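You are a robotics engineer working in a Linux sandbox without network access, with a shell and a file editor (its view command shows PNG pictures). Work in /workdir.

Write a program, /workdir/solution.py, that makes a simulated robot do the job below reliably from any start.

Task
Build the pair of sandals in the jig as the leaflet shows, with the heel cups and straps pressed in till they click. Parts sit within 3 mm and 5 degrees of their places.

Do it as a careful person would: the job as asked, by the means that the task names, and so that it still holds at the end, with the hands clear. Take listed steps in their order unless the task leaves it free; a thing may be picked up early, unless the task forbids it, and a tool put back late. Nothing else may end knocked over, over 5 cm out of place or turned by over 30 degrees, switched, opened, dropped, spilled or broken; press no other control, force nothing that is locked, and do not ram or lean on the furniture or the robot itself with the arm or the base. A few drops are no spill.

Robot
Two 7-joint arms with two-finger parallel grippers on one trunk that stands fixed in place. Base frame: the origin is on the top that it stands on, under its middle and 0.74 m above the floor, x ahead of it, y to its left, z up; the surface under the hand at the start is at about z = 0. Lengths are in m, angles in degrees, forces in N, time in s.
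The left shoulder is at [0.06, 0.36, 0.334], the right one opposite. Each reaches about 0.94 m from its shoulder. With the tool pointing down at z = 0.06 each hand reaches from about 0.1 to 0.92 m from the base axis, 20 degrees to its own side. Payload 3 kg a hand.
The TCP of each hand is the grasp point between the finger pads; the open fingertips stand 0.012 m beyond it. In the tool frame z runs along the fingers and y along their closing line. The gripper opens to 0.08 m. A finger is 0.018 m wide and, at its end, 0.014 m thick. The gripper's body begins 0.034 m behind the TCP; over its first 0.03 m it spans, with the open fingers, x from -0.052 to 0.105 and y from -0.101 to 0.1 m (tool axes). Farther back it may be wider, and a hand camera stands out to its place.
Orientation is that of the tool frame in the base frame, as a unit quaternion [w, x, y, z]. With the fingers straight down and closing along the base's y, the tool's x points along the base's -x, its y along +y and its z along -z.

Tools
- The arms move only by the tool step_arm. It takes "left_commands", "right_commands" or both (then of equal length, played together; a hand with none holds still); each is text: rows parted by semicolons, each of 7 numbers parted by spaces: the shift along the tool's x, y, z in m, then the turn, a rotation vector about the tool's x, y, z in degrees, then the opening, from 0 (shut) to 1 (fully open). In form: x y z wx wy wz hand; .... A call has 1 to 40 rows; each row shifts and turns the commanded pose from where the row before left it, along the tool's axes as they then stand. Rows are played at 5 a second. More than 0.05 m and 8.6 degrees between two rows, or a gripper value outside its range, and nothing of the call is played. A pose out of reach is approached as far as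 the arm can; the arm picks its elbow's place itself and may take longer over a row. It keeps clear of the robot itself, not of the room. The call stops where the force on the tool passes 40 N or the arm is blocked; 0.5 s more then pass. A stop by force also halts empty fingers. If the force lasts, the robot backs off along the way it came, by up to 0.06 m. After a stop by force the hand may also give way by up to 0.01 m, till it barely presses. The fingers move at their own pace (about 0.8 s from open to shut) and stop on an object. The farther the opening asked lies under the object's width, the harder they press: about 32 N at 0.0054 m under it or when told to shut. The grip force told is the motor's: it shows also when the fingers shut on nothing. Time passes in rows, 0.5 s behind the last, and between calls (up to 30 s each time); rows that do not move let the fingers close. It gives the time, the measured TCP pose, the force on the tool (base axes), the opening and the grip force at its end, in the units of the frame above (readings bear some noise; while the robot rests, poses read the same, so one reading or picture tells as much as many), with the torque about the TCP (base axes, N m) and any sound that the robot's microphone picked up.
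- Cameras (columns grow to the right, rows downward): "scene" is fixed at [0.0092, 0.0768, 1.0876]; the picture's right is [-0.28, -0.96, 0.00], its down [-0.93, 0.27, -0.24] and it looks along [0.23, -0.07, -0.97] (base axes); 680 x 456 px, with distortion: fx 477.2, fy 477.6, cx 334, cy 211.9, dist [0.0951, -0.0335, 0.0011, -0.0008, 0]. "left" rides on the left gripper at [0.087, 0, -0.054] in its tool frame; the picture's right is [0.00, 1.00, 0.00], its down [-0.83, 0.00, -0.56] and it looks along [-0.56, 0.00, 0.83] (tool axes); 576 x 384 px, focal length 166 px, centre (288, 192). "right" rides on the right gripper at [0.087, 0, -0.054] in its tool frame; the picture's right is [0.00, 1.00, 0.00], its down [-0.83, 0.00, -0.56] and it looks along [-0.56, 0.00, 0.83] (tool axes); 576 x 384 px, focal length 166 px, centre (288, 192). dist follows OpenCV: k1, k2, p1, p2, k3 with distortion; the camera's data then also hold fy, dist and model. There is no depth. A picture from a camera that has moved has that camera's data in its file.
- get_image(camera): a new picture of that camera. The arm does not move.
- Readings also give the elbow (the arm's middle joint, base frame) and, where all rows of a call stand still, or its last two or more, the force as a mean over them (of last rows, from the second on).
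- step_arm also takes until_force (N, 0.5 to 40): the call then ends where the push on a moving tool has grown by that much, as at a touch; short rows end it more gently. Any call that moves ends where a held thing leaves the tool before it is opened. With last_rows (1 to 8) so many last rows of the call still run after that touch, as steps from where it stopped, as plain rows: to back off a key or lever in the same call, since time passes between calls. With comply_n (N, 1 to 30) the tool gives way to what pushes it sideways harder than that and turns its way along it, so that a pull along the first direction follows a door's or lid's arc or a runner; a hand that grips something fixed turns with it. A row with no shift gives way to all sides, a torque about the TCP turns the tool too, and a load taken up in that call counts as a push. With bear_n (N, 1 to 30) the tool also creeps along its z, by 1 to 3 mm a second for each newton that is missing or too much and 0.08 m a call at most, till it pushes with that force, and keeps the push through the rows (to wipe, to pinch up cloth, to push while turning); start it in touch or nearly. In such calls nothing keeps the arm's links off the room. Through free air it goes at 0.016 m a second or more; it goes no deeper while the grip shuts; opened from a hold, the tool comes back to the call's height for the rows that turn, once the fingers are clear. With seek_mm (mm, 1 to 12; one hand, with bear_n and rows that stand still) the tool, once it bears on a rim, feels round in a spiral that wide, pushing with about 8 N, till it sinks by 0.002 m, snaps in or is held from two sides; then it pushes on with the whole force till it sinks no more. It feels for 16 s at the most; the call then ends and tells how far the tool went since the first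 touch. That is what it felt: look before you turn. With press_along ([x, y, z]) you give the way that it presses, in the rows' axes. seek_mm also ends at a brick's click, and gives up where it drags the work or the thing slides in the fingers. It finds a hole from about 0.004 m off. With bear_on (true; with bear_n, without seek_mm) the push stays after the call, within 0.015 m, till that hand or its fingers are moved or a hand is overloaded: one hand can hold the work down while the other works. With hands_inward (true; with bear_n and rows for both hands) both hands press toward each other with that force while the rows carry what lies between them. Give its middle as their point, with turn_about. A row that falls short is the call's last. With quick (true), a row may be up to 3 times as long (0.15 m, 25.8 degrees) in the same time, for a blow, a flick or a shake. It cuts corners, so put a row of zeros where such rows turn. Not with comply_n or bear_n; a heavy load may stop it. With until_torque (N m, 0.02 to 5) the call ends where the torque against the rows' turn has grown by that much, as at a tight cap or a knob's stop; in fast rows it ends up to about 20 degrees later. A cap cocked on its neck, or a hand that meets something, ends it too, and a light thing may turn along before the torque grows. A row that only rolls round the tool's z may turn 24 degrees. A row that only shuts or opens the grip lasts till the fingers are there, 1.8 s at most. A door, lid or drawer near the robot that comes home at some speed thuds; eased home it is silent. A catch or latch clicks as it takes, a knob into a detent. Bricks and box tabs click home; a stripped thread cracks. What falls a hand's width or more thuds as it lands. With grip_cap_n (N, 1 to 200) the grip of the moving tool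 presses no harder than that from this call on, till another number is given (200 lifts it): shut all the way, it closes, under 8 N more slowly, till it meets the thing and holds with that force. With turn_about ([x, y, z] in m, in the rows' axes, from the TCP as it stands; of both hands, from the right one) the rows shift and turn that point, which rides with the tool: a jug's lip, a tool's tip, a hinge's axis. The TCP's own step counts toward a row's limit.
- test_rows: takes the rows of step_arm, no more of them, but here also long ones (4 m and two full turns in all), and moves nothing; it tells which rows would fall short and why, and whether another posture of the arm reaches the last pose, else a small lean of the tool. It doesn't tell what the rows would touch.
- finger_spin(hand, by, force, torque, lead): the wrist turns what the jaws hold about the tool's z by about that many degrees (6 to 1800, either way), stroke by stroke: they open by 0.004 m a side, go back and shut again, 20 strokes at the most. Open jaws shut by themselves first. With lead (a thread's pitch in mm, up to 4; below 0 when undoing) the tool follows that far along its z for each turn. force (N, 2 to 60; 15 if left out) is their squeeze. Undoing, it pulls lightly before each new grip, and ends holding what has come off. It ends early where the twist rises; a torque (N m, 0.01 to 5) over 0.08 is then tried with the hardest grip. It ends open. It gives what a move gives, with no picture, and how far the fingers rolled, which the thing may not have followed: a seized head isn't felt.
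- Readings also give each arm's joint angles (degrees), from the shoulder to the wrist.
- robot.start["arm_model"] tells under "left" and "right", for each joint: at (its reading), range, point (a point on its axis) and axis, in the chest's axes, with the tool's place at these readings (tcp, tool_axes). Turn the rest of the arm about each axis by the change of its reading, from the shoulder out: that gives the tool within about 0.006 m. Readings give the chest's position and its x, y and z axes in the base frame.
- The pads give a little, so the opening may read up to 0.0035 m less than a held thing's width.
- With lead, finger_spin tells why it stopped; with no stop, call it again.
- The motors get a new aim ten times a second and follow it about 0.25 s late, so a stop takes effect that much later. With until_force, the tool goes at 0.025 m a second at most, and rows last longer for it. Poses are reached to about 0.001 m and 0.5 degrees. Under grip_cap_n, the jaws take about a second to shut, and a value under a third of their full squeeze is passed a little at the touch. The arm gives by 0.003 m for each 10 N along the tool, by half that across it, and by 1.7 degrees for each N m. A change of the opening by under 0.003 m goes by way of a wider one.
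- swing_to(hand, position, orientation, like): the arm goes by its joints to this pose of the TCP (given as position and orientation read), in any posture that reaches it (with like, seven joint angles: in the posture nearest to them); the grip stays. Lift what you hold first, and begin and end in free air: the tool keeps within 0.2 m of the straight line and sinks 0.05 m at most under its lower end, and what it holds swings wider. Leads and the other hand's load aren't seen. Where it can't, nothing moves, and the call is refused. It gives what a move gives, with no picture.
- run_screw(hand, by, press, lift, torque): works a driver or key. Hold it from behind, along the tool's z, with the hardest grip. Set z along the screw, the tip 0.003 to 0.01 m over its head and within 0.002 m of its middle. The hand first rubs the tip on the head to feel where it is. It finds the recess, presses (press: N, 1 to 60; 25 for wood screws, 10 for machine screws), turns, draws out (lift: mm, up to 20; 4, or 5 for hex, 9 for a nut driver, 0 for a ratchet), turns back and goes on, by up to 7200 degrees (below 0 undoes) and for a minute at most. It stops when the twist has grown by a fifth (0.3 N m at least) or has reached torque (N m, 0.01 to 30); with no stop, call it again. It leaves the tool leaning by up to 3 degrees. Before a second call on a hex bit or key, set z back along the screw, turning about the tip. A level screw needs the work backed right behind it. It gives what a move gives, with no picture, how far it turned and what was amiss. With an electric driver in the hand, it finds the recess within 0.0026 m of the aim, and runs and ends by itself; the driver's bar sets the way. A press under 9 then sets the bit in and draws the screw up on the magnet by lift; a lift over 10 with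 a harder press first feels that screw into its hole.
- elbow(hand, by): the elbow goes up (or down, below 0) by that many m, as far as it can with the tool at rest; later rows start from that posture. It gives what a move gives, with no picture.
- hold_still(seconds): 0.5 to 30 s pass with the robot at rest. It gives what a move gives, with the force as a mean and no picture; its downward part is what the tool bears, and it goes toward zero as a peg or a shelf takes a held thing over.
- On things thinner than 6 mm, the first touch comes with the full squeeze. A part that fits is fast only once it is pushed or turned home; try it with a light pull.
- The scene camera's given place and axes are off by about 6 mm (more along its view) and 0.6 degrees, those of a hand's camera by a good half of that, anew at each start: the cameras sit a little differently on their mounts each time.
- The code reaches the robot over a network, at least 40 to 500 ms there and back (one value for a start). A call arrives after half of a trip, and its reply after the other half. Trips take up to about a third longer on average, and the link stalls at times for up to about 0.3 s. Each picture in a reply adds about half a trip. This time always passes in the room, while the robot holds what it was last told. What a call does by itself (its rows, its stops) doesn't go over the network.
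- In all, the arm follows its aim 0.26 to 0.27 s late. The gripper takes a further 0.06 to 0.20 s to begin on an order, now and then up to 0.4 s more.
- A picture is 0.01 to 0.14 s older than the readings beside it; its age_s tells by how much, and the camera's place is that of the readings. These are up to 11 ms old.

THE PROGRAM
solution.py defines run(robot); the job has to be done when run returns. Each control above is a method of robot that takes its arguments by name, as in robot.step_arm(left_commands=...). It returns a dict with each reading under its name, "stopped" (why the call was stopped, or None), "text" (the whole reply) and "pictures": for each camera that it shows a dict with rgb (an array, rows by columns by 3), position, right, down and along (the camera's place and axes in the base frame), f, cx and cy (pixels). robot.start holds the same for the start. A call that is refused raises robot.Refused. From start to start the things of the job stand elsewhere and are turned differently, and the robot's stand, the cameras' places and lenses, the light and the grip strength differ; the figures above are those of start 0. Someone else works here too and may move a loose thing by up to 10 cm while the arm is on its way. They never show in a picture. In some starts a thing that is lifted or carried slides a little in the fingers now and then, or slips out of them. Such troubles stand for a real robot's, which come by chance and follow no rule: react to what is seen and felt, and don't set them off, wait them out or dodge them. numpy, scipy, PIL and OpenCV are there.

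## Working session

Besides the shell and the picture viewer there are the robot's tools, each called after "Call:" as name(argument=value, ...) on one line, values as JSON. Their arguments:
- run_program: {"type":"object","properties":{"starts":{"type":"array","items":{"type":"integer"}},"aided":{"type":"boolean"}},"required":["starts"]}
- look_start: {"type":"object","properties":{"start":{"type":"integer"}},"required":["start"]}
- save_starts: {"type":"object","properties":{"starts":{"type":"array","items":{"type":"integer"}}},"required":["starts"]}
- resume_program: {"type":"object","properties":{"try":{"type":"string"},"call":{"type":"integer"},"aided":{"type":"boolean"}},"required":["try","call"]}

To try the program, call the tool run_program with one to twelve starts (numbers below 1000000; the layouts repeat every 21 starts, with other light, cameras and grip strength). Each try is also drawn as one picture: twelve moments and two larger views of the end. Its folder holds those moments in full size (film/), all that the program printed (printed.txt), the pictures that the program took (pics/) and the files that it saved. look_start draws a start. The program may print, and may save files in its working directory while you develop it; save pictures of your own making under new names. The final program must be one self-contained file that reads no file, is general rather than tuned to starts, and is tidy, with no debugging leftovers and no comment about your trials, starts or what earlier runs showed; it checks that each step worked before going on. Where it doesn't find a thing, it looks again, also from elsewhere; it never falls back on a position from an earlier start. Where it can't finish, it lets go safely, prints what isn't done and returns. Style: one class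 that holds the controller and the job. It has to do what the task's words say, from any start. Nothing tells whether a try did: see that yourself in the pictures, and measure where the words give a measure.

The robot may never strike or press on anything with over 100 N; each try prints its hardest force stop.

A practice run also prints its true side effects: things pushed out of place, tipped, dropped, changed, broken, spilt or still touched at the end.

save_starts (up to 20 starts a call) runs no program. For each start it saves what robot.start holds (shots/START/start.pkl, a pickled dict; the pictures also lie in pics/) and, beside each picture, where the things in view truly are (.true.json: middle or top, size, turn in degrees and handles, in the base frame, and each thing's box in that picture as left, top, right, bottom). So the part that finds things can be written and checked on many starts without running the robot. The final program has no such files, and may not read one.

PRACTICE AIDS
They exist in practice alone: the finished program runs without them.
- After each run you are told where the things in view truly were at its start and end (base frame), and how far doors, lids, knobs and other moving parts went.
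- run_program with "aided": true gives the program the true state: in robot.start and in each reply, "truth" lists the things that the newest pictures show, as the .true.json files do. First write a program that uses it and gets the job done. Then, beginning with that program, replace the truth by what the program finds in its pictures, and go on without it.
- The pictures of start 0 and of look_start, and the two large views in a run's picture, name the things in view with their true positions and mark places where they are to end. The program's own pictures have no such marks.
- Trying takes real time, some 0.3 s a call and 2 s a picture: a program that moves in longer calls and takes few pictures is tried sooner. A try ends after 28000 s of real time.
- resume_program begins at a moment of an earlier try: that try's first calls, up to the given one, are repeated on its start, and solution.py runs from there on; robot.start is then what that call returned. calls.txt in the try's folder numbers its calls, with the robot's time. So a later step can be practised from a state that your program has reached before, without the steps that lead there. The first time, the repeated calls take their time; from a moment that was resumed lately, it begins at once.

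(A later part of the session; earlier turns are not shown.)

```bash
cd /workdir; sed -n 1,330p src/40_job.py
```

```text
    # ------------------------------------------------------------ finding things

    def find_jig(self):
        """Finds the jig roughly from above, drawing the hands up and aside where they hide it."""
        for _ in range(3):
            for hand in HANDS:
                self.glide(hand, shift(-.05, .03 * SIDE[hand], .05) @ self.aim[hand], .04, until_force=15)
            if self.spot_jig([self.picture('scene')], shift(.4), (.3, .4)):
                self.bench = self.jig
                return
        raise RuntimeError('the jig is not to be seen')

    def spot_jig(self, views, around, extent):
        guesses = search_flat(views, self.jig_model, around, extent, np.arange(-30, 31, 3))
        fit = max((refine(views, self.jig_model, pose, .007, LEVEL) for pose in guesses), key=lambda fit: fit.score)
        self.note('jig', fit.score, vector_of(fit.pose))
        if fit.score > .5:
            self.move_jig(fit.pose)
        return fit.score > .5

    def move_jig(self, pose):
        """Notes where the jig, which stands loose, now is, and with it what lies in it."""
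        for part in self.in_jig():
            part.pose = pose @ inv(self.jig) @ part.pose
        self.jig = pose

    def in_jig(self):
        return [part for part in self.parts if part.known and not self.holder(part)
                and (np.abs((inv(self.jig) @ part.pose)[:2, 3]) < .1).all()]

    def check_jig(self, views):
        """Measures the jig anew in some views. Returns whether it is there."""
        self.uncover(None, views)
        x, y, _, _, _, yaw = vector_of(inv(self.bench) @ self.jig)
        fit = refine(views, self.jig_model, self.bench @ nudge([x, y, 0, 0, 0, yaw]), .005, SLIDING)
        self.note('jig check', fit.score, 'doubt', fit.doubt * 1e3, vector_of(inv(self.jig) @ fit.pose) * 1e3)
        if fit.score > .4:
            self.move_jig(fit.pose)
        return fit.score > .4

    def locate_jig(self, hand):
        """Looks for the jig from above with one hand."""
        self.park(OTHER[hand])
        views = []
        for _ in range(4):
            views = views[-1:] + [self.look(hand, apply(self.jig, self.jig_model.cloud[::8]), .22, views, flattest=60)]
            if len(views) > 1 and (self.check_jig(views) or self.spot_jig(views, self.jig, (.12, .12))):
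                return
        raise RuntimeError('the jig is not to be found')

    def calibrate(self):
        """Looks at the jig from all round with each hand, to learn its place and how the cameras sit."""
        for _ in range(3):
            near, far = [], []
            for hand in HANDS:
                self.park(OTHER[hand])
                for taken in range(5):
                    near.append(self.look(hand, apply(self.jig, self.jig_model.cloud[::8] * (.8, .8, 1)), .2,
                                          near[len(near) - taken:][-3:], flattest=50 if taken else 70))
                    if len(near) == 1 and self.spot_jig(near, self.jig, (.12, .12)):
                        self.bench = self.jig
                far += self.scan(hand)
            jig, mounts, scores = calibrate(near + far, self.jig_model, self.jig, self.mount)
            self.note('calibrated', np.array(scores), vector_of(jig), *(vector_of(mounts[hand]) for hand in HANDS))
            if min(np.median(np.reshape(scores[:len(near)], (2, -1)), 1)) > .6:
                self.bench, self.jig, self.mount = jig, jig, mounts
                return far
        raise RuntimeError('the jig could not be measured')

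    def scan(self, hand):
        """Pictures of a hand's half of the bench."""
        area = np.array([(a, b, .03) for a in (-.05, .05) for b in (-.07, .07)])
        return [self.look(hand, apply(self.bench @ shift(x, y * SIDE[hand]), area), .24, flattest=62)
                for x, y in ((-.19, .08), (-.16, .33), (-.12, .5), (.05, .45), (.04, .22))]

    def survey(self, part):
        """Looks over the whole bench for a part."""
        views = []
        for hand in HANDS if part.pose[1, 3] > 0 else HANDS[::-1]:
            self.park(OTHER[hand])
            views += self.scan(hand)
            if self.search(part, views):
                return

    def uncover(self, part, views):
        """Notes in the views where other things hide a part."""
        for view in views:
            view.covers = covers(view, [other for other in self.parts if other.known and other is not part])
            view.blockers = view.fixed + self.bench_boxes(part)

    def is_taken(self, part, pose):
        """Whether the other part of the same kind is known to be at this place."""
        other, middle = self.part(part.kind, OTHER[part.side]), shift(*part.model.middle)
        return other.known and gap(other.pose @ middle, pose @ middle)[0] < (.04 if part.kind in SOLES else .016)

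    def accept(self, part, fit, least):
        """Takes a fit for a part's pose, if it is good enough."""
        self.note('fit', part.side, part.kind, fit.score, 'doubt', fit.doubt * 1e3, 'moved',
                  apart(part.model, fit.pose, part.pose) * 1e3, part=part, fit=fit)
        if fit.score < least or self.is_taken(part, fit.pose):
            return False
        part.pose = min(twins(part.model, fit.pose), key=lambda pose: gap(pose, part.pose)[1])
        part.known = True
        if self.holder(part):
            part.in_hand = inv(self.tool(self.holder(part))) @ part.pose
        return True

    def follow(self, part, views, spread=None, least=.52):
        """Fits a part to views, starting where it is thought to be. Returns whether it is there."""
        self.uncover(part, views)
        self.views = views
        if spread is None and self.holder(part):
            spread = spread_about(self.tool(self.holder(part)), HELD, part.pose)
        elif spread is None:
            spread = FLAT if part.kind in SOLES else FREE
        if part.kind in SOLES:
            return self.accept(part, fit_sole(views, part.model, part.pose, spread), least)
        return self.accept(part, fit_shaped(views, part.model, part.pose[None], spread), least)

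    def search(self, part, views):
        """Searches views for a part, wherever it lies on the bench. Returns whether it was found."""
        self.uncover(part, views)
        self.views = views
        if part.kind not in SOLES:
            return any(self.accept(part, fit_shaped(nearest(views, spot), part.model, any_way_up(part.model, spot),
                                                    FREE, self.bench), .48)
                       for spot in coloured_spots(views, part.kind, self.bench)[:4] if nearest(views, spot))
        fits, all_round = [], np.arange(0, 360, 6)
        for height, yaws, spread in ((.017, np.arange(-12, 13, 4), LEVEL), (.02, all_round, FLAT),
                                     (.003, all_round, FLAT), (.037, all_round, FLAT)):
            fits += [fit_sole(nearest(views, pose[:3, 3]), part.model, pose, spread)
                     for pose in search_flat(views, part.model, self.bench @ shift(z=height), (.25, .56), yaws)
                     if nearest(views, pose[:3, 3]) and not self.is_taken(part, pose)]
            fits.sort(key=lambda fit: -fit.score)
            if fits and self.accept(part, fits[0], .6):
                return True
        return any(self.accept(part, fit_leaning_sole(nearest(views, fit.pose[:3, 3]), part.model, fit.pose, np.zeros(3)), .55)
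                   for fit in fits[:3] if nearest(views, fit.pose[:3, 3]))

    def locate(self, part):
        """Measures a part from near by, and looks for it farther off where it has gone."""
        holder = self.holder(part)
        for _ in range(2):
            if not part.known:
                self.survey(part)
            if not part.known:
                break
            hand = OTHER[holder] if holder else HANDS[int(part.pose[1, 3] < 0)]
            views = [self.picture(holder)] if holder else []
            if not holder:
                self.park(OTHER[hand])
            for _ in range(4):
                views = views[-2:] + [self.look(hand, apply(part.pose, part.model.cloud[::6]), .155, views, flattest=20 if holder else 40)]
                if len(views) > 1:
                    if self.follow(part, views) or self.refit(part, views):
                        return
                    if not holder and self.search(part, views[-2:]):
                        views = views[-1:]
            part.known, holder = False, self.lose(part)
        raise RuntimeError('a %s is not to be found' % part.kind)

    def refit(self, part, views):
        """Fits a part that may have turned far where it is."""
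        holder = self.holder(part)
        if part.kind in SOLES:
            about = inv(part.in_hand)[:3, 3] * (1, 1, 0) if holder else np.zeros(3)
            return self.accept(part, fit_leaning_sole(views, part.model, part.pose, about), .6)
        guesses = any_way_up(part.model, apply(part.pose, part.model.middle[None])[0])
        return self.accept(part, fit_shaped(views, part.model, guesses, FREE, None if holder else self.bench), .6)

    def holder(self, part):
        return next((hand for hand in HANDS if self.held[hand] is part), None)

    def lose(self, part):
        if self.holder(part):
            self.held[self.holder(part)] = None

    # ------------------------------------------------------------ choosing grips

    def seat(self, part):
        """Where a part belongs: soles between the jig's pins, the rest on their footbed."""
        x, y, z = SEATS[part.kind]
        base = self.jig if part.kind in SOLES else self.part('footbed', part.side).pose
        return base @ shift(x, y * SIDE[part.side], z)

    def part(self, kind, side):
        return next(part for part in self.parts if (part.kind, part.side) == (kind, side))

    def way_gap(self, hand, tools, openings, part, alone):
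        """The open hand's least clearance on its way in to each tool pose, or out of it."""
        gaps = np.where(tools[:, 2, 2] < .5, np.inf, -1)
        for back in (0, .012, BACK):
            left = gaps > 0
            if left.any():
                gaps[left] = np.minimum(gaps[left], self.hand_gap(
                    hand, tools[left] @ shift(z=-back), openings[left], part, alone=alone))
        return gaps

    def placings(self, hand, part, grips, widths):
        """For each grip (tool pose in the part's frame), the best way to bring the part home with it."""
        best = SimpleNamespace(costs=np.full(len(grips), np.inf), twins=np.zeros((len(grips), 4, 4)),
                               early=np.zeros(len(grips)), joints=np.zeros((len(grips), 7)))
        for twin in twins(part.model, np.eye(4)):
            tools, untried = self.seat(part) @ twin @ grips, np.arange(len(grips))
            for early in (0, .003, .006, .011) if part.kind in PEGGED else (0, .003, .006):
                gaps = self.way_gap(hand, shift(z=early) @ tools[untried], widths[untried] + LOOSE, part, True)
                clear, gaps, untried = untried[gaps > .001], gaps[gaps > .001], untried[gaps <= .001]
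                joints, costs = self.postures(hand, shift(z=ENTRY[part.kind] + HOVER) @ tools[clear], READY, True)
                costs += 4000 * early + 6000 * np.maximum(.004 - gaps, 0) + 40 * (1 + tools[clear, 2, 2])
                better = costs < best.costs[clear]
                for values, new in zip(vars(best).values(), (costs[better], twin, early, joints[better])):
                    values[clear[better]] = new
        return best

    def next_grips(self, part, grip, opening, costs, margin):
        """The other hand's grips that keep clear of a grip and its way out, the cheapest first."""
        grasps, order = part.grasps, np.argsort(costs)[:np.isfinite(costs).sum()]
        between = inv(grip) @ grasps.tools[order]
        left = np.flatnonzero(norm(between[:, :3, 2] - (0, 0, 1), axis=1) > .7)
        for first, second in ((0, 0), (0, .015), (.015, 0), (0, BACK), (BACK, 0)):
            poses, openings = shift(z=first) @ between[left] @ shift(z=-second), grasps.openings[order[left]]
            gaps = np.minimum(hand_distance(apply(poses, hand_points(openings)), opening).min(1),
                              hand_distance(apply(inv(poses), hand_points(opening)), openings).min(1))
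            left = left[gaps > margin]
        return order[left]

    def tight_grasps(self, hand, part):
        """Grasps for a part in a tight spot: the regular ones, varied again and again toward more room."""
        index = np.flatnonzero((part.pose @ part.model.grasps.tools)[:, 2, 2] < -.2)
        strays = np.zeros((len(index), 6))
        for spread in .5 * .8 ** np.arange(10):
            grasps, room = varied(part.model, index, strays)
            tools = part.pose @ grasps.tools
            room = np.minimum(room, self.hand_gap(hand, tools, grasps.openings, part, alone=True))
            best = np.argsort(-room)[:250]
            reached, joints = inverse(hand, tools[best])
            arm = np.full(len(best), -.2)
            np.maximum.at(arm, reached, self.arm_gap(hand, joints, True) if len(joints) else [])
            room = np.min([room[best], self.way_gap(hand, tools[best], grasps.openings[best], part, True),
                           (arm - .005) / 3], 0)
            order = best[np.argsort(grasps.costs[best] * 1e-5 - np.minimum(room, .004))]
            kept = order[np.tril(index[order, None] == index[order], -1).sum(1) < 3][:50]
            index, strays = np.tile(index[kept], 10), np.tile(strays[kept], (10, 1))
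            strays[len(kept):] += self.rng.normal(0, spread * STRAY, strays[len(kept):].shape)
            strays = np.clip(strays, -STRAY, STRAY)
        return chosen(grasps, [i for i in kept if room[best == i] > .001])

    def plan_pick(self, part):
        """The hand, grasp and posture from which a part best gets home, by way of the other hand if need be."""
        grasps, giver = part.grasps, self.holder(part)
        tools = part.pose @ grasps.tools
        onward = {hand: self.placings(hand, part, grasps.tools, grasps.widths).costs for hand in HANDS}
        plans = []
        for hand in [OTHER[giver]] if giver else HANDS:
            gaps = self.way_gap(hand, tools, grasps.openings, part, not giver)
            clear = np.flatnonzero(gaps > .001)
            joints, costs = self.postures(hand, tools[clear], self.joints(hand), not giver)
            costs += grasps.costs[clear] + 8000 * np.maximum(.005 - gaps[clear], 0)
            plans += [(cost + min(onward[hand][i], 900), hand, i, posture) for cost, i, posture in zip(costs, clear, joints)]
            passed = onward[OTHER[hand]] + grasps.costs
            for k in np.argsort(costs)[:120]:
                if costs[k] + HANDOVER + passed.min() < min(plan[0] for plan in plans):
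                    following = self.next_grips(part, grasps.tools[clear[k]], grasps.openings[clear[k]], passed, .0055)
                    plans += [(costs[k] + HANDOVER + passed[j], hand, clear[k], joints[k]) for j in following[:1]]
        for cost, hand, index, posture in sorted(plans, key=lambda plan: plan[0])[:12]:
            before = self.nearby(hand, tools[index] @ shift(z=-BACK), posture, not giver) if cost < np.inf else None
            if before is not None:
                self.note('pick plan', hand, index, cost, 'onward', onward[hand][index], 'width', grasps.widths[index], 'tool z', tools[index, :3, 2])
                room = self.way_gap(hand, tools[index, None], grasps.openings[index, None], part, not giver)[0]
                return SimpleNamespace(hand=hand, index=index, before=before, awkward=cost > AWKWARD or room < .0025)
        return None

    # ------------------------------------------------------------ handling

    def pick(self, part):
        """Takes a part from the bench or from the other hand. Returns whether there was room to."""
        giver, plan = self.holder(part), self.plan_pick(part)
        if not giver and (plan is None or plan.awkward) and part.kind in PEGGED:
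            part.grasps = joined([part.grasps] + [self.tight_grasps(hand, part) for hand in HANDS])
            plan = self.plan_pick(part)
        if plan is None:
            return False
        grasps, hand, index = part.grasps, plan.hand, plan.index
        grasps.costs[index] += 30
        if not giver:
            self.park(OTHER[hand])
        self.set_fingers(hand, min(grasps.openings[index], self.width(hand)))
        self.travel(hand, plan.before)
        self.set_fingers(hand, grasps.openings[index])
        if not self.follow(part, [self.picture(camera) for camera in (hand, giver) if camera], STEADY, .5):
            part.sure = False
            raise RuntimeError('the %s is not where it was' % part.kind)
        part.sure, tool = False, part.pose @ grasps.tools[index]
        self.align(hand, tool @ shift(z=-.022))
        self.glide(hand, tool, .003, until_force=4)
        if gap(self.tool(hand), tool)[0] > .004:
            raise RuntimeError('the fingers met something on their way to the %s' % part.kind)
        width = self.set_fingers(hand, 0)
        self.note('gripped', hand, width, grasps.widths[index], vector_of(inv(tool) @ self.tool(hand)), self.state[hand + '_force'])
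        if not -.006 < width - grasps.widths[index] < .004:
            raise RuntimeError('the fingers did not shut on the %s as they should' % part.kind)
        part.width, part.in_hand = width, shift(*(inv(self.tool(hand)) @ tool)[:3, 3] * (1, 0, 1)) @ inv(grasps.tools[index])
        if giver:
            self.release(giver)
        self.held[hand] = part
        if not giver:
            part.rest = part.pose
            in_rack = (self.room_gap(apply(part.pose, part.model.tips)) < -.004).any()
            way = part.pose[:3, 2] if in_rack else np.array([0, 0, 1])
            if self.glide(hand, shift(*way * .024) @ self.aim[hand], .004, until_force=15):
                self.release(hand)
                raise RuntimeError('the %s is caught on something' % part.kind)
            self.glide(hand, shift(z=.04) @ self.aim[hand], .01, until_force=15)
        if not self.follow(part, [self.picture(hand)], least=.5):
            self.locate(part)
        return True

    def make_room(self, part):
        """Moves a loose part away from one that it keeps the hands from."""
        part.sure, points = False, cKDTree(apply(part.pose, part.model.cloud))
        loose = {points.query(apply(other.pose, other.model.cloud))[0].min(): other for other in self.parts
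                 if other.kind in PEGGED and other.known and not other.pressed and other is not part}
        for other in (loose[distance] for distance in sorted(loose) if distance < .06):
            self.locate(other)
            if self.pick(other):
                return
        raise RuntimeError('there is no room to grip a %s' % part.kind)

    def release(self, hand):
```

```bash
cd /workdir; sed -n 330,640p src/40_job.py; cat dev/log.py dev/p.sh dev/mk.sh dev/guard.py
```

```text
    def release(self, hand):
        """Opens the fingers a little and draws them back."""
        self.held[hand] = None
        self.set_fingers(hand, self.width(hand) + LOOSE + .002)
        self.glide(hand, self.aim[hand] @ shift(z=-BACK), .005, until_force=10)

    def align(self, hand, tool):
        """Brings the tool to a pose near by, as exactly as the arm can."""
        wish = tool
        for _ in range(3):
            if not self.swing(hand, wish):
                self.glide(hand, wish, .002, until_force=5)
            miss = tool[:3, 3] - self.tool(hand)[:3, 3]
            self.note('align', miss * 1e3, gap(tool, self.tool(hand))[1])
            if norm(miss) < .0007:
                return
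            wish = shift(*miss * .7) @ wish

    def offer(self, giver, part):
        """Holds a part out so that the other hand can take it with a grip that gets it home."""
        taker, grasps, grip = OTHER[giver], part.grasps, inv(part.in_hand)
        costs = grasps.costs + self.placings(taker, part, grasps.tools, grasps.widths).costs
        offers, count = [], 1500
        for index in self.next_grips(part, grip, part.width + LOOSE + .002, costs, .003)[:5]:
            poses = np.tile(np.eye(4), (count, 1, 1))
            poses[:, :3, :3] = Rotation.random(count, random_state=self.rng).as_matrix()
            poses[:, :3, 3] = self.rng.uniform((.2, -.1, .11), (.38, .1, .24), (count, 3))
            tools = {giver: poses @ grip, taker: poses @ grasps.tools[index]}
            lean = sum(np.maximum(tools[hand][:, :3, 2] @ unit(np.array([0, SIDE[hand], .7])), -.8) for hand in HANDS)
            keep = np.argsort(lean)[:150]
            for hand in HANDS:
                keep = keep[self.hand_gap(hand, tools[hand][keep], WIDEST, part, alone=True) > .035][:70]
            (giving, first), (taking, second) = (self.postures(hand, tools[hand][keep], READY, True) for hand in tools)
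            between = ball_gaps(forward(giver, giving)[1], RADII, forward(taker, taking)[1], RADII)
            total = (costs[index] + first + second + 200 * poses[keep, 2, 3] + 3000 * np.maximum(.04 - between, 0)
                     + np.where(between < .015, np.inf, 0))
            offers += [offer for offer in zip(total, giving) if offer[0] < np.inf]
        self.note('offers', len(offers), min([offer[0] for offer in offers], default=None))
        if not offers:
            self.set_down(giver)
            raise RuntimeError('the %s could not be handed over' % part.kind)
        self.park(taker)
        self.travel(giver, min(offers, key=lambda offer: offer[0])[1])
        part.sure = False

    def set_down(self, hand):
        """Puts a sole back where it lay, or a small part on a free spot of the table."""
        part, count = self.held[hand], 400
        self.park(OTHER[hand])
        if part.kind in SOLES:
            tools = (part.rest @ inv(part.in_hand))[None]
        else:
            tools = np.array([turn('z', yaw) @ self.tool(hand) for yaw in self.rng.uniform(0, 360, count)])
            tools[:, :2, 3] = self.rng.uniform((.13, -.3), (.5, .3), (count, 2))
            tools[:, 2, 3] -= self.lowest(hand, tools)
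            gaps = self.hand_gap(hand, shift(z=.025) @ tools, WIDEST, load=self.load(hand))
            tools = tools[gaps > min(gaps.max() - .002, .02)]
        joints, costs = self.postures(hand, shift(z=.05) @ tools)
        if not any(self.travel(hand, joints[i], False) for i in np.argsort(costs)[:3] if costs[i] < np.inf):
            raise RuntimeError('there is no room to put the %s down' % part.kind)
        self.glide(hand, shift(z=-.052) @ self.aim[hand], .003, until_force=3)
        self.release(hand)
        part.sure = False

    # ------------------------------------------------------------ building

    def measure(self, hand, part):
        """Measures a held part and what it is to go on in the same two pictures."""
        views = [self.picture(camera) for camera in HANDS]
        if not (self.follow(part, views) or self.refit(part, views)):
            self.locate(part)
            raise RuntimeError('the %s has moved in the fingers' % part.kind)
        footbed = self.part('footbed', part.side)
        if not (self.check_jig(views) if part.kind in SOLES else self.follow(footbed, views, SEATED, .5)):
            self.locate_jig(OTHER[hand])
            raise RuntimeError('the place for the %s is not where it was' % part.kind)

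    def height(self, part):
        return (inv(self.seat(part)) @ part.pose)[2, 3]

    def place(self, hand, part, plan):
        """Lines a held part up over its seat, with the other hand watching, and lowers it in."""
        watcher, entry, twin, early = OTHER[hand], ENTRY[part.kind], plan.twins[0], plan.early[0]

        def tool_at(height):
            return self.seat(part) @ shift(z=height) @ twin @ inv(part.in_hand)

        self.park(watcher)
        self.travel(hand, plan.joints[0])
        seen = [SimpleNamespace(pose=self.tool(hand) @ LENS)]
        watched = np.vstack([apply(self.seat(part) @ shift(z=up), part.model.cloud[::4]) for up in (.02, entry + HOVER)])
        for attempt in range(3):
            seen.append(self.look(watcher, watched, .16, seen, 55, 20, .035))
            for _ in range(3):
                self.measure(hand, part)
                if self.way_gap(hand, tool_at(early)[None], np.array([part.width + LOOSE]), part, True)[0] < -.001:
                    raise RuntimeError('the %s has turned in the fingers' % part.kind)
                if apart(part.model, part.pose, self.seat(part) @ shift(z=entry + .003)) < .0009:
                    break
                self.align(hand, tool_at(entry + .003))
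            if (self.thread if part.kind in PEGGED else self.lower)(hand, part, early):
                break
            self.glide(hand, shift(z=entry + .01 - self.height(part)) @ self.aim[hand], .004, until_force=20)
        else:
            self.set_down(hand)
            raise RuntimeError('the %s does not go in' % part.kind)
        part.pressed = part.pressed or self.clicks() > part.clicks_before
        if part.kind in PEGGED and not early and not part.pressed:
            self.push(hand, part, (0, 0, -self.height(part) - .004), 15)
        self.release(hand)
        self.inspect(part, self.seat(part) @ twin)

    def sink(self, hand, part, height, force):
        """Lowers a held part till it meets something. Returns how high over its seat it then is."""
        stopped = self.glide(hand, shift(z=height - self.height(part)) @ self.aim[hand], .002, until_force=force)
        self.note('lowered', stopped, self.height(part) * 1e3, (inv(self.seat(part)) @ part.pose)[:2, 3] * 1e3, self.state[hand + '_force'], self.heard)
        return self.height(part) if stopped else height

    def lower(self, hand, part, early):
        """Lowers a sole or a cushion into its seat, gently at first. Returns whether it can be let go."""
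        forces = (4, 8, 12) if part.kind in SOLES else (4,)
        return any(self.sink(hand, part, 0, force) < max(early + .005, .0075) for force in forces)

    def thread(self, hand, part, early):
        """Lowers a part's pegs through the soles, feeling for the holes in each. Returns whether they went in."""
        x, y, _ = SEATS[part.kind]
        probes = {kind: [np.zeros(3), *ring(0, 0, .0014, 0, 6)[[0, 3, 1, 4, 2, 5]]] for kind in SOLES}
        force = 4
        while (height := self.sink(hand, part, early, force)) > early + .0025:
            kind = 'footbed' if height > PEG - .0025 else 'midsole' if height > PEG - .0095 else 'outsole'
            if not probes[kind]:
                return False
            holes = self.part(kind, part.side).pose @ shift(x, y * SIDE[part.side])
            aside = (holes[:3, 3] + probes[kind].pop(0) - part.pose[:3, 3]) * (1, 1, 0)
            self.glide(hand, shift(z=.002) @ self.aim[hand])
            self.glide(hand, shift(*np.clip(aside, -.003, .003)) @ self.aim[hand], .001, until_force=6)
            force = 7
        return True

    def inspect(self, part, seat):
        """Checks with both cameras that a part that was let go of lies in its seat, or finds how else it lies."""
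        views, left_at = [self.picture(camera) for camera in HANDS], part.pose
        part.pose = seat
        part.sure = self.follow(part, views, SEATED, .55 if part.pressed else .65)
        if not part.sure:
            part.pose = left_at
            part.sure = self.follow(part, views, FREE, .65)

    def push(self, hand, part, way, force):
        """Pushes a part home and listens for its click."""
        stopped = self.glide(hand, shift(*way) @ self.aim[hand], .001, until_force=force)
        part.pressed = part.pressed or self.clicks() > part.clicks_before
        self.note('pushed', stopped, self.height(part) * 1e3, self.state[hand + '_force'], self.heard)

    def clicks(self):
        return self.heard.count('snap') + self.heard.count('click')

    def press(self, part):
        """Presses a part that stands in its holes home, with shut fingers."""
        seat = self.seat(part)
        tools = np.array([seat @ shift(*part.model.top) @ turn('z', yaw) @ DOWN @ shift(z=-TIP)
                          for yaw in range(0, 360, 20)])
        options = []
        for hand in HANDS:
            above = shift(z=self.height(part) + .012) @ tools[self.way_gap(hand, tools, np.zeros(18), part, True) > .002]
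            joints, costs = self.postures(hand, above, self.joints(hand), True)
            options += [(cost, hand, posture) for cost, posture in zip(costs, joints) if cost < np.inf]
        if not options:
            raise RuntimeError('there is no room to press the %s' % part.kind)
        _, hand, posture = min(options, key=lambda option: option[0])
        self.set_fingers(hand, 0)
        if self.clearance(hand, posture[None])[0] < .005 or gap(self.tool(hand), forward(hand, posture)[0])[0] > .05:
            self.park(OTHER[hand])
        self.travel(hand, posture)
        part.sure = False

        def standing():
            return (inv(seat) @ self.tool(hand) @ shift(z=TIP))[2, 3] - part.model.top[2]

        self.glide(hand, shift(z=-standing() - .001) @ self.aim[hand], .002, until_force=3)
        self.note('touched', standing() * 1e3)
        if part.kind in PEGGED:
            self.push(hand, part, (0, 0, -standing() - .004), 15)
            if not part.pressed and standing() < .002:
                self.push(hand, part, (0, 0, -.009), 28)
                part.pressed = part.pressed or standing() < .001
        elif standing() > .0015:
            inward = unit((seat[:3, 3] - part.pose[:3, 3] + .015 * part.pose[:3, 2]) * (1, 1, 0))
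            self.push(hand, part, .004 * inward - (0, 0, .003), 7)
        else:
            part.pressed = True
        self.note('standing', standing() * 1e3)
        self.glide(hand, shift(z=.04) @ self.aim[hand], .01)
        self.set_fingers(hand, .05)
        self.inspect(part, seat)

    def is_home(self, part):
        return (part.sure and not self.holder(part) and apart(part.model, part.pose, self.seat(part)) < .003
                and (part.pressed or part.kind in SOLES))

    def is_started(self, part):
        """Whether all of a part's pegs stand in their holes, or a cushion lies at least partly in its own."""
        if part.kind not in PEGGED:
            return part.kind == 'cushion' and apart(part.model, part.pose, self.seat(part)) < .008
        tips = apply(inv(twins(part.model, self.seat(part))) @ part.pose, part.model.tips) - part.model.tips
        return ((norm(tips[..., :2], axis=-1) < .003) & (tips[..., 2] < PEG - .003)).all(1).any()

    def complete(self, part):
        """Does whatever a part needs next until it is seen to be home."""
        part.clicks_before = self.clicks()
        self.refused = {hand: postures[:1] for hand, postures in self.refused.items()}
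        for _ in range(30):
            try:
                for hand, other in self.held.items():
                    if other and other is not part:
                        self.set_down(hand)
                holder = self.holder(part)
                plan = holder and self.placings(holder, part, inv(part.in_hand)[None], np.array([part.width]))
                if holder and plan.costs[0] < np.inf:
                    self.place(holder, part, plan)
                elif holder:
                    self.offer(holder, part)
                    self.locate(part)
                    self.pick(part)
                elif not part.sure or not part.known:
                    self.locate(part)
                    part.sure = True
                elif self.is_home(part):
                    return
                elif self.is_started(part):
                    self.press(part)
                elif not self.pick(part):
                    self.make_room(part)
            except (RuntimeError, self.robot.Refused) as trouble:
                print('Trying again: %s.' % trouble)
                self.back_off()
        raise RuntimeError('the %s %s would not go home' % (part.side, part.kind))

    def back_off(self):
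        """Draws the hands out of tight places."""
        for hand in sorted(HANDS, key=lambda hand: self.held[hand] is not None):
            if self.clearance(hand, self.joints(hand)[None])[0] < .01:
                self.aim[hand] = self.tool(hand)
                if self.held[hand]:
                    self.glide(hand, shift(z=.03) @ self.aim[hand], .005, until_force=15)
                else:
                    self.release(hand)

    def prepare(self):
        self.find_jig()
        self.choose_rests()
        for hand in HANDS:
            self.park(hand)
        views = self.calibrate()
        for part in sorted(self.parts, key=lambda part: part.kind == 'heel cup'):
            self.search(part, views)

    def build(self):
        for kind in STEPS:
            pair = [self.part(kind, side) for side in HANDS]
            if kind not in SOLES and all(part.known for part in pair) and pair[0].pose[1, 3] < pair[1].pose[1, 3]:
                pair[0].side, pair[1].side = HANDS[::-1]
            for part in pair:
                part.sure = part.sure or part.known and kind not in PEGGED
                self.complete(part)
                print('The %s %s is in place.' % (part.side, kind))

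    def check_pair(self):
        """Looks both sandals over once more, and sets right what has moved."""
        for side in HANDS:
            footbed, views = self.part('footbed', side), []
            self.park(OTHER[side])
            for _ in range(3):
                views.append(self.look(side, apply(footbed.pose, footbed.model.cloud[::6]), .17, views, flattest=50))
            self.follow(footbed, views, SEATED, .5)
            for part in (self.part(kind, side) for kind in STEPS if kind not in SOLES):
                part.sure = self.follow(part, views, STEADY, .45)
                self.complete(part)

    def run(self):
        try:
            self.prepare()
            self.build()
            self.check_pair()
            print('Both sandals are built.')
        except (RuntimeError, self.robot.Refused) as trouble:
            print('Stopped: %s.' % trouble)
            print('Not done: %s.' % ', '.join('%s %s' % (part.side, part.kind) for part in self.parts
                                               if self.jig is None or not self.is_home(part)))
        for hand in HANDS if self.jig is not None else ():
            try:
                if self.held[hand]:
                    self.set_down(hand)
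                self.park(hand)
            except (RuntimeError, self.robot.Refused) as trouble:
                print('The %s hand is not clear: %s.' % (hand, trouble))


def run(robot):
    SandalMaker(robot).run()


import pickle as _pk, time as _tm, traceback as _tb
np.set_printoptions(precision=4, suppress=True, linewidth=200)
_say = print
def print(*a, **k):
    with open('log.txt', 'a') as f: _say(*a, file=f)
    if str(a[0]).startswith(('Trying', 'Stopped', 'Not done', 'Both', 'DEV', 'real', 'The left hand', 'The right hand')): _say(*a, flush=True)
_n = [0]; _t0 = _tm.time()
def _draw(v, model, pose, text):
    c = apply(pose, model.middle[None])[0]; half = int(np.clip((.12 if model.kind in SOLES else .06) * v.focal / max(in_camera(v, c)[2], .03), 30, 190))
    u0 = np.clip(np.round(project(v, c)).astype(int) - half, 0, v.size - 2 * half); S = 150 / half
    im = cv2.resize((255 * (np.clip(v.rgb[u0[1]:u0[1] + 2 * half, u0[0]:u0[0] + 2 * half, ::-1], 0, 255) / 255.) ** .7).astype(np.uint8), (300, 300), interpolation=cv2.INTER_CUBIC)
    for q in np.clip((outline(v, model, pose)[2] - u0 + .5) * S - .5, -99, 999): cv2.circle(im, tuple(int(x) for x in np.round(q * 16)), 8, (0, 255, 0), -1, cv2.LINE_AA, 4)
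    cv2.putText(im, text, (3, 14), 0, .45, (0, 255, 255), 1)
    return im
def _note(s, *a, part=None, fit=None):
    tag = ''
    if fit is not None:
        _n[0] += 1; tag = 'f%03d' % _n[0]
        vs = s.views if len(s.views) <= 3 else nearest(s.views, fit.pose[:3, 3])
        if vs: cv2.imwrite(tag + '.jpg', np.hstack([_draw(v, part.model, fit.pose, '%s %s %s %.2f' % (tag, v.hand[0], part.kind, fit.score)) for v in vs]))
        if fit.score < .62 or KEEP:
            with open(tag + '.pkl', 'wb') as f: _pk.dump({'views': [{k: (np.round(x).astype(np.uint8) if k == 'rgb' else x) for k, x in vars(v).items() if k not in ('masks', 'covers', 'fixed')} for v in vs], 'kind': part.kind, 'side': part.side, 'from': part.pose, 'to': fit.pose, 'jig': s.jig, 'parts': [(p.kind, p.side, p.pose, p.known) for p in s.parts]}, f)
        a += (np.round(vector_of(inv(s.jig) @ fit.pose) * [1e3, 1e3, 1e3, 57.3, 57.3, 57.3], 1),)
    print('%5.0f c%d %s' % (s.state['time_s'], _calls[0], tag), *['%.4g' % x if isinstance(x, float) else ' '.join(x.split())[:30] if isinstance(x, str) else x for x in a], flush=True)
SandalMaker.note = _note
_calls = [0]
class _Counted:
    def __init__(s, r): s._r = r; s.start = r.start; s.Refused = r.Refused
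    def __getattr__(s, k):
        def call(**a):
            _calls[0] += 1
            try: out = getattr(s._r, k)(**a)
            except s._r.Refused as e: print('      refused c%d' % _calls[0], k, str(e)[:110], np.round(a.get('like', []))); raise
            if out.get('stopped') or out.get('heard'): print('      c%d %s stopped=%s heard=%s' % (_calls[0], k, str(out.get('stopped'))[:75], out.get('heard')))
            return out
        return call
KEEP = False
TROUBLES = 12
_troubles = [0]
_back_off, _complete, _prepare = SandalMaker.back_off, SandalMaker.complete, SandalMaker.prepare
def _counted_back_off(s):
    _troubles[0] += 1
    print('      ' + ' <- '.join('%s:%d' % (f.name, f.lineno) for f in _tb.extract_tb(__import__('sys').exc_info()[2])[::-1][:5]))
    if _troubles[0] >= TROUBLES: raise SystemError('too many troubles')
    _back_off(s)
def _saved_complete(s, part):
    if not s.is_home(part):
        keep = {k: v for k, v in vars(s).items() if k not in ('robot', 'views', 'state', 'parts', 'jig_model')}
        keep['readings'] = {k: v for k, v in s.state.items() if k.startswith(('left_', 'right_', 'time'))}
        keep['parts'] = [{k: v for k, v in vars(p).items() if k not in ('model', 'grasps')} for p in s.parts]
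        with open('state_%d.pkl' % _calls[0], 'wb') as f: _pk.dump(keep, f)
        print('==== %s %s from call %d' % (part.side, part.kind, _calls[0]))
    _complete(s, part)
def _resumed(s):
    if s.state['time_s'] < 5: return _prepare(s)
    import glob
    def miss(f):
        r = _pk.load(open(f, 'rb')).get('readings')
        return 1e9 if r is None else sum(np.abs(np.array(r[h + '_joint angles']) - s.joints(h)).max() for h in HANDS) + .1 * abs(r['time_s'] - s.state['time_s'])
    RESUME = min(glob.glob('/workdir/runs/*/state_*.pkl'), key=miss); print('resuming', RESUME, miss(RESUME))
    keep = _pk.load(open(RESUME, 'rb'))
    for p, k in zip(s.parts, keep.pop('parts')):
        k.pop('failures', 0); vars(p).update(k)
    keep.pop('readings'); vars(s).update(keep); s.choose_rests(); [setattr(p, 'pressed', True) for p in s.parts if p.known and apart(p.model, p.pose, s.seat(p)) < .003]; _calls[0] = int(RESUME[:-4].split('_')[-1])
SandalMaker.back_off, SandalMaker.complete, SandalMaker.prepare = _counted_back_off, _saved_complete, _resumed
def run(robot):
    SandalMaker(_Counted(robot)).run()
#!/bin/bash
# p.sh run_dir : compact log
grep -v "align\|^  File\|^    [a-z~^_]\|^   *[~^]" /workdir/runs/$1/log.txt | grep -v "step_arm stopped=stopped in row .*changed by.*heard=None" | sed 's/the force on the tool changed by as much as */F /; s/ fit / /; s/stopped in row/row/; s/  */ /g; s/\[ /[/g; s/snap\( snap\)*$/S/' | cut -c1-${2:-170}
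#!/bin/bash
# mk.sh limit [extra files]
cd /workdir; L=$1; shift
(cat src/*.py dev/log.py "$@"; echo "LIMIT_S = $L"; cat dev/guard.py) > solution.py; python3 -c "import solution"


import os as _os, sys as _sys, threading as _th, time as _time, signal as _sig
_inner = run
def run(robot):
    def ring(*a): raise SystemError('WATCHDOG')
    def bark(): print('WATCHDOG hard', flush=True); _os._exit(3)
    try: _sig.signal(_sig.SIGALRM, ring); _sig.alarm(LIMIT_S)
    except ValueError as e: print('no alarm', e)
    t = _th.Timer(LIMIT_S + 40, bark); t.daemon = True; t.start(); t0 = _time.time()
    try: _inner(robot)
    except SystemError as e: print("DEV STOP", e)
    finally: t.cancel(); print('real %.0f s, cpu %.0f s' % (_time.time() - t0, _time.process_time()))
```

```bash
cd /workdir; for s in 15 16; do echo "=== $s"; dev/p.sh 032_start$s 220 | grep -n "" | awk '/====/{l=NR} {a[NR]=$0} END{for(i=l;i<=l+32 && i<=NR;i++) print a[i]}'; done
```

```text
=== 15
122:==== left heel cup from call 276
123: 481 c281 f062 left heel cup 0.7897 doubt 0.539 moved 1.544 [-186.1 413.6 18.2 0.4 0.3 119.3]
124: 481 c281 pick plan right 480 338.2 onward 78.96 width 0.008924 tool z [-0.5013 0.0319 -0.8647]
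125:Trying again: the right arm found no way to its goal.
126: travel:1127 <- pick:1517 <- complete:1789
127: 497 c283 pick plan right 481 340.1 onward 51.53 width 0.01078 tool z [-0.4521 0.0108 -0.8919]
128:Trying again: the right arm found no way to its goal.
129: travel:1127 <- pick:1517 <- complete:1789
130: 497 c283 pick plan right 484 347.4 onward 78.55 width 0.008398 tool z [-0.4958 0.0052 -0.8684]
131:Trying again: the right arm found no way to its goal.
132: travel:1127 <- pick:1517 <- complete:1789
133: 497 c283 pick plan right 479 350.6 onward 74.11 width 0.008267 tool z [-0.4706 -0.0029 -0.8823]
134:Trying again: the right arm found no way to its goal.
135: travel:1127 <- pick:1517 <- complete:1789
136: 497 c283 pick plan right 482 351.8 onward 46.67 width 0.01032 tool z [-0.4337 0.0111 -0.901 ]
137:Trying again: the right arm found no way to its goal.
138: travel:1127 <- pick:1517 <- complete:1789
139: 497 c283 pick plan right 480 375.5 onward 78.96 width 0.008924 tool z [-0.5013 0.0319 -0.8647]
140:Trying again: the right arm found no way to its goal.
141: travel:1127 <- pick:1517 <- complete:1789
142: 497 c283 pick plan right 486 382.7 onward 33.68 width 0.009071 tool z [-0.3543 0.0335 -0.9345]
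143: 497 c283 pick plan right 489 327.3 onward 80.11 width 0.009043 tool z [-0.5052 -0.0137 -0.8629]
144:Trying again: the right arm found no way to its goal.
145: travel:1127 <- pick:1517 <- complete:1789
146: 497 c283 pick plan right 488 333 onward 80.1 width 0.008797 tool z [-0.5042 -0.0301 -0.8631]
147:Trying again: the right arm found no way to its goal.
148: travel:1127 <- pick:1517 <- complete:1789
149: 497 c283 pick plan right 492 333.2 onward 84.37 width 0.01054 tool z [-0.5315 0.03 -0.8465]
150:Trying again: the right arm found no way to its goal.
151: travel:1127 <- pick:1517 <- complete:1789
152: 497 c283 pick plan right 487 339.5 onward 80.43 width 0.00913 tool z [-0.5065 -0.019 -0.862 ]
153:Trying again: the right arm found no way to its goal.
154: travel:1127 <- pick:1517 <- complete:1789
=== 16
164:==== right instep strap from call 372
165: 636 c377 f084 right instep strap 0.8015 doubt 0.5426 moved 1.852 [-137.9 -425.1 11. 49.5 -81.2 48.7]
166: 636 c377 pick plan left 610 336.1 onward inf width 0.005157 tool z [-0.1965 -0.1355 -0.9711]
167: 636 c377 pick plan left 918 329.2 onward inf width 0.004345 tool z [-0.2807 -0.225 -0.933 ]
168:Trying again: the left arm found no way to its goal.
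169: travel:1127 <- pick:1517 <- complete:1789
170: 661 c379 pick plan left 610 336.1 onward inf width 0.005157 tool z [-0.1965 -0.1355 -0.9711]
171: 661 c379 pick plan left 610 336.1 onward inf width 0.005157 tool z [-0.1965 -0.1355 -0.9711]
172:Trying again: the left arm found no way to its goal.
173: travel:1127 <- pick:1517 <- complete:1789
174: 661 c379 pick plan left 1009 342.3 onward inf width 0.004251 tool z [-0.2532 -0.1908 -0.9484]
175:Trying again: the left arm found no way to its goal.
176: travel:1127 <- pick:1517 <- complete:1789
177: 661 c379 pick plan left 930 343.2 onward inf width 0.00412 tool z [-0.2968 -0.2019 -0.9333]
178:Trying again: the left arm found no way to its goal.
179: travel:1127 <- pick:1517 <- complete:1789
180: 661 c379 pick plan left 973 343.3 onward inf width 0.004526 tool z [-0.2834 -0.1699 -0.9438]
181:Trying again: the left arm found no way to its goal.
182: travel:1127 <- pick:1517 <- complete:1789
183: 661 c379 pick plan left 1080 344 onward inf width 0.004614 tool z [-0.271 -0.1633 -0.9486]
184:Trying again: the left arm found no way to its goal.
185: travel:1127 <- pick:1517 <- complete:1789
186: 661 c379 pick plan left 913 345.4 onward inf width 0.004442 tool z [-0.2478 -0.2196 -0.9436]
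187:Trying again: the left arm found no way to its goal.
188: travel:1127 <- pick:1517 <- complete:1789
189: 661 c379 pick plan left 1001 349.8 onward inf width 0.004646 tool z [-0.2782 -0.1661 -0.946 ]
190:Trying again: the left arm found no way to its goal.
191: travel:1127 <- pick:1517 <- complete:1789
192: 661 c379 pick plan left 1011 351.3 onward inf width 0.004552 tool z [-0.2456 -0.1801 -0.9525]
193:Trying again: the left arm found no way to its goal.
194: travel:1127 <- pick:1517 <- complete:1789
195: 661 c379 pick plan left 1006 352.7 onward inf width 0.004854 tool z [-0.2941 -0.1379 -0.9458]
196:Trying again: the left arm found no way to its goal.
```

```bash
cd /workdir; cat dev/off.py dev/cases.py; ls /tmp/g*.py; cat /tmp/g2.py /tmp/g3.py
```

```text
# offline harness
import sys,glob,pickle,time,os
sys.path.insert(0,'dev')
exec(''.join(open(f).read() for f in sorted(glob.glob('src/*.py'))))
from mont import grid
np.set_printoptions(precision=2,suppress=True,linewidth=170)
def get_models():
    st=max(os.path.getmtime('src/10_things.py'),os.path.getmtime('src/00_head.py'))
    if os.path.exists('/tmp/models.pkl') and os.path.getmtime('/tmp/models.pkl')>st: return pickle.load(open('/tmp/models.pkl','rb'))
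    m=make_models(); pickle.dump(m,open('/tmp/models.pkl','wb')); return m
def loadv(f):
    d=pickle.load(open(f,'rb')); v=SimpleNamespace(**d['view']); v.rgb=v.rgb.astype(np.float32); v.masks={}
    if 'covers' not in vars(v): v.covers=np.full(v.rgb.shape[:2],np.inf,np.float32)
    v.d=d; v.name=f.split('/')[-1][:-4]; return v
def loadall(run,pat): return [loadv(f) for f in sorted(glob.glob('%s/%s.pkl'%(run,pat)))]
RUNS=sorted(glob.glob('runs/01[34]_*'))
def draw(v,items,S=3,half=60,centre=None,gamma=.7,text=''):
    if centre is None: centre=apply(items[0][1],items[0][0].middle[None])[0]
    if half: 
        u0=np.clip(np.round(project(v,np.array(centre))).astype(int)-half,0,v.size-2*half); im=v.rgb[u0[1]:u0[1]+2*half,u0[0]:u0[0]+2*half,::-1]
    else: u0=np.zeros(2); im=v.rgb[...,::-1]
    im=cv2.resize((255*(np.clip(im,0,255)/255.)**gamma).astype(np.uint8),None,fx=S,fy=S,interpolation=cv2.INTER_CUBIC)
    for model,pose in items:
        for q in (outline(v,model,pose)[2]-u0+.5)*S-.5: cv2.circle(im,tuple(np.round(q*16).astype(int)),9,(0,255,0),-1,cv2.LINE_AA,4)
    cv2.putText(im,text,(3,14),0,.45,(0,255,255),1)
    return im
import json
def pic(f,mount=np.zeros(6)):
    d=json.load(open(f[:-4]+'.json')); d['rgb']=cv2.imread(f)[...,::-1].copy()
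    v=make_view(d,(),f.split('_')[-1][:-4]); v.pose=v.given@nudge(np.array(mount)); v.name=f.split('/')[-1][:-4]; return v
def load_state(f):
    global make_models
    ms=get_models(); mm=make_models; make_models=lambda: ms
    s=SandalMaker(SimpleNamespace(start=pickle.load(open('shots/0/start.pkl','rb')))); make_models=mm
    keep=pickle.load(open(f,'rb'))
    for p,k in zip(s.parts,keep.pop('parts')):
        k.pop('failures', 0); vars(p).update(k)
    r=keep.pop('readings',None); vars(s).update(keep)
    if r: s.state.update(r)
    else:
        for h in HANDS: put(s,h,READY)
    s.note=lambda *a,**k: print(*a)
    return s
def put(s,h,q):
    t=forward(h,q)[0]; x,y,z,w=Rotation.from_matrix(t[:3,:3]).as_quat()
    s.state.update({h+'_joint angles':list(q),h+'_position':list(t[:3,3]),h+'_orientation':[w,x,y,z]}); s.aim[h]=t
def loadf(f):
    d=pickle.load(open(f,'rb')); vs=[]
    for v in d['views']:
        v=SimpleNamespace(**v); v.rgb=v.rgb.astype(np.float32); v.masks={}; v.covers=np.full(v.rgb.shape[:2],np.inf,np.float32); vs.append(v)
    return d,vs
exec(open('dev/off.py').read())
STATES={int(f.split('start')[1].split('/')[0]):f for f in sorted(glob.glob('runs/026_*/state_*.pkl')+glob.glob('runs/03[12]_*/state_*.pkl'),key=lambda f:-int(f[:-4].split('_')[-1]))}
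def cases(starts,kinds=PEGGED):
    for st in starts:
        s=load_state(STATES[st]); s.choose_rests()
        for h in HANDS: put(s,h,s.rests[h])
        for kind in STEPS:
            pair=[s.part(kind,side) for side in HANDS]
            if kind not in SOLES and all(part.known for part in pair) and pair[0].pose[1, 3] < pair[1].pose[1, 3]:
                pair[0].side, pair[1].side = HANDS[::-1]
            for p in pair:
                if p.known and kind in kinds: yield st,s,p
                p.pose=s.seat(p); p.known=True; p.pressed=True
def footdist(p):
    mid=apply(p.pose,p.model.middle[None])[0]; return min(norm(mid[:2]-(.06,.36*k)) for k in (1,-1))
/tmp/g1.py
/tmp/g2.py
/tmp/g3.py
exec(open('dev/cases.py').read())
HARD={0:[(176,260),(190,-341)],1:[(191,-347)],2:[(185,-412),(170,-216)],3:[(199,342),(148,-451)],4:[(155,451)],6:[(186,308)],8:[(189,-289)],9:[(166,261)],10:[(177,290),(165,-483)],11:[(183,415),(157,-252)],12:[(191,335),(182,-263)],13:[(189,299)],15:[(181,403),(164,262),(176,-288)],16:[(182,383),(229,-385)],19:[(110,-196)]}
def hard(starts):
    for st,s,p in cases(starts):
        if min(norm(p.pose[:2,3]*1e3-np.array(HARD[st]),axis=1))<4: yield st,s,p
def nudges(v):
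    P=np.tile(np.eye(4),(len(v),1,1)); P[:,:3,3]=v[:,:3]; P[:,:3,:3]=Rotation.from_rotvec(v[:,3:]).as_matrix(); return P
def peg_seeds(model):
    out=[]
    for tip in model.tips:
        for c in ring(0,0,1,0,8)[:4]:
            for a in np.radians(np.arange(0,360,15)):
                way=np.array([0,0,1.])*np.cos(a)+np.cross(c,(0,0,1))*np.sin(a)
                for f in (0,180): out.append(frames(tip+(0,0,.006)-way*.006,c,way)@turn('z',f))
    return np.reshape(out,(-1,4,4))
LIM=np.array([.009,0,.007,.3,.2,.3])
def tight(s,part,hand,rng,gens=7):
    model=part.model; g=model.grasps; ps=peg_seeds(model)
    seeds=np.concatenate([g.tools,ps]); W=np.r_[g.widths,np.full(len(ps),.0046)]
    parent=np.flatnonzero((part.pose@seeds)[:,2,2]<-.2); off=np.zeros((len(parent),6))
    for gen in range(gens):
        grips=seeds[parent]@nudges(off); local=np.float32(apply(inv(grips),model.fine[::2]))
        bite=np.minimum(.009-np.abs(local[...,0]),np.minimum(.012-local[...,2],local[...,2]+.01))
        held=(bite>0)&(np.abs(local[...,1])<W[parent,None]/2+.008)
        lo,hi=np.where(held,local[...,1],1).min(1),np.where(held,local[...,1],-1).max(1)
        ok=(hi>lo)&(hi-lo<W[parent]+.005)
        parent,off,grips,local,bite,held,lo,hi=(a[ok] for a in (parent,off,grips,local,bite,held,lo,hi))
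        grips[:,:3,3]+=grips[:,:3,1]*((lo+hi)/2)[:,None]; local[...,1]-=((lo+hi)/2)[:,None]; op=hi-lo+.008
        bite=np.where(held,bite,0).max(1)
        own=np.min([hand_distance(local[:,::2]+np.float32((0,0,b)),op).min(1) for b in (0,.01,.025)],0)
        tools=part.pose@grips
        env=s.hand_gap(hand,tools,op,part,alone=True)
        sc=np.minimum(np.minimum(env,own),bite-.002)
        top=np.argsort(-sc)[:250]; parent,off,grips,tools,op,sc,env,own,bite=(a[top] for a in (parent,off,grips,tools,op,sc,env,own,bite))
        env=np.minimum(env,s.way_gap(hand,tools,op,part,True))
        idx,q=inverse(hand,tools); arm=np.full(len(tools),-.2)
        if len(idx): np.maximum.at(arm,idx,s.arm_gap(hand,q,True))
        sc=np.minimum(np.minimum(sc,env),np.minimum(arm-.005,(arm-.005)/4))
        o=np.argsort(-sc); b=o[0]
        res=(sc[b]*1e3,env[b]*1e3,own[b]*1e3,bite[b]*1e3,arm[b]*1e3,op[b]*1e3,parent[b]>=len(g.tools),*tools[b,:3,2])
        # keep a few per parent
        keep=[];cnt={}
        for i in o:
            if cnt.get(parent[i],0)<3 and len(keep)<50: keep.append(i); cnt[parent[i]]=cnt.get(parent[i],0)+1
        parent=np.tile(parent[keep],10); off=np.tile(off[keep],(10,1)); noise=rng.normal(0,1,off.shape)*LIM*.5*.75**gen; noise[:len(keep)]=0
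        off=np.clip(off+noise,-LIM,LIM)
    return np.array(res)
if __name__=='__main__':
  for st,s,p in hard(sorted(HARD)[int(sys.argv[1])::2]):
    t=time.time(); r=[tight(s,p,h,np.random.default_rng(0)) for h in HANDS]; k=int(r[1][0]>r[0][0])
    print(st,p.kind,np.round(p.pose[:2,3]*1e3),'up %.1f foot %.0f'%(p.pose[2,2],1e3*footdist(p)),HANDS[k],np.round(r[k],1),'other %.1f'%r[1-k][0],'%.0fs'%(time.time()-t),flush=True)
exec(open('/tmp/g2.py').read().split('def nudges')[0])
for st,s,p in hard(sorted(HARD)[int(sys.argv[1])::2]):
    t=time.time(); s.note=lambda *a: None; n0=len(p.grasps.costs); new=[s.tight_grasps(h,p) for h in HANDS]; t1=time.time()-t
    p.grasps=joined([p.grasps]+new); out=[]; s.note=lambda *a: out.append(a); r=s.plan_pick(p)
    txt='NONE'
    if r:
        c,h,i,b=r; g=p.grasps; tool=p.pose@g.tools[i]
        txt='%s %s cost %.0f gcost %.0f onward %.0f w %.1f gap %.1f z %s'%(h,'new' if i>=n0 else 'old',c,g.costs[i],out[0][5],g.widths[i]*1e3,1e3*s.way_gap(h,tool[None],g.openings[i:i+1],p,True)[0],tool[:3,2])
    print(st,p.kind,np.round(p.pose[:2,3]*1e3),'up %.1f'%p.pose[2,2],[len(x.costs) for x in new],txt,'%.0f+%.0fs'%(t1,time.time()-t-t1),flush=True)
```

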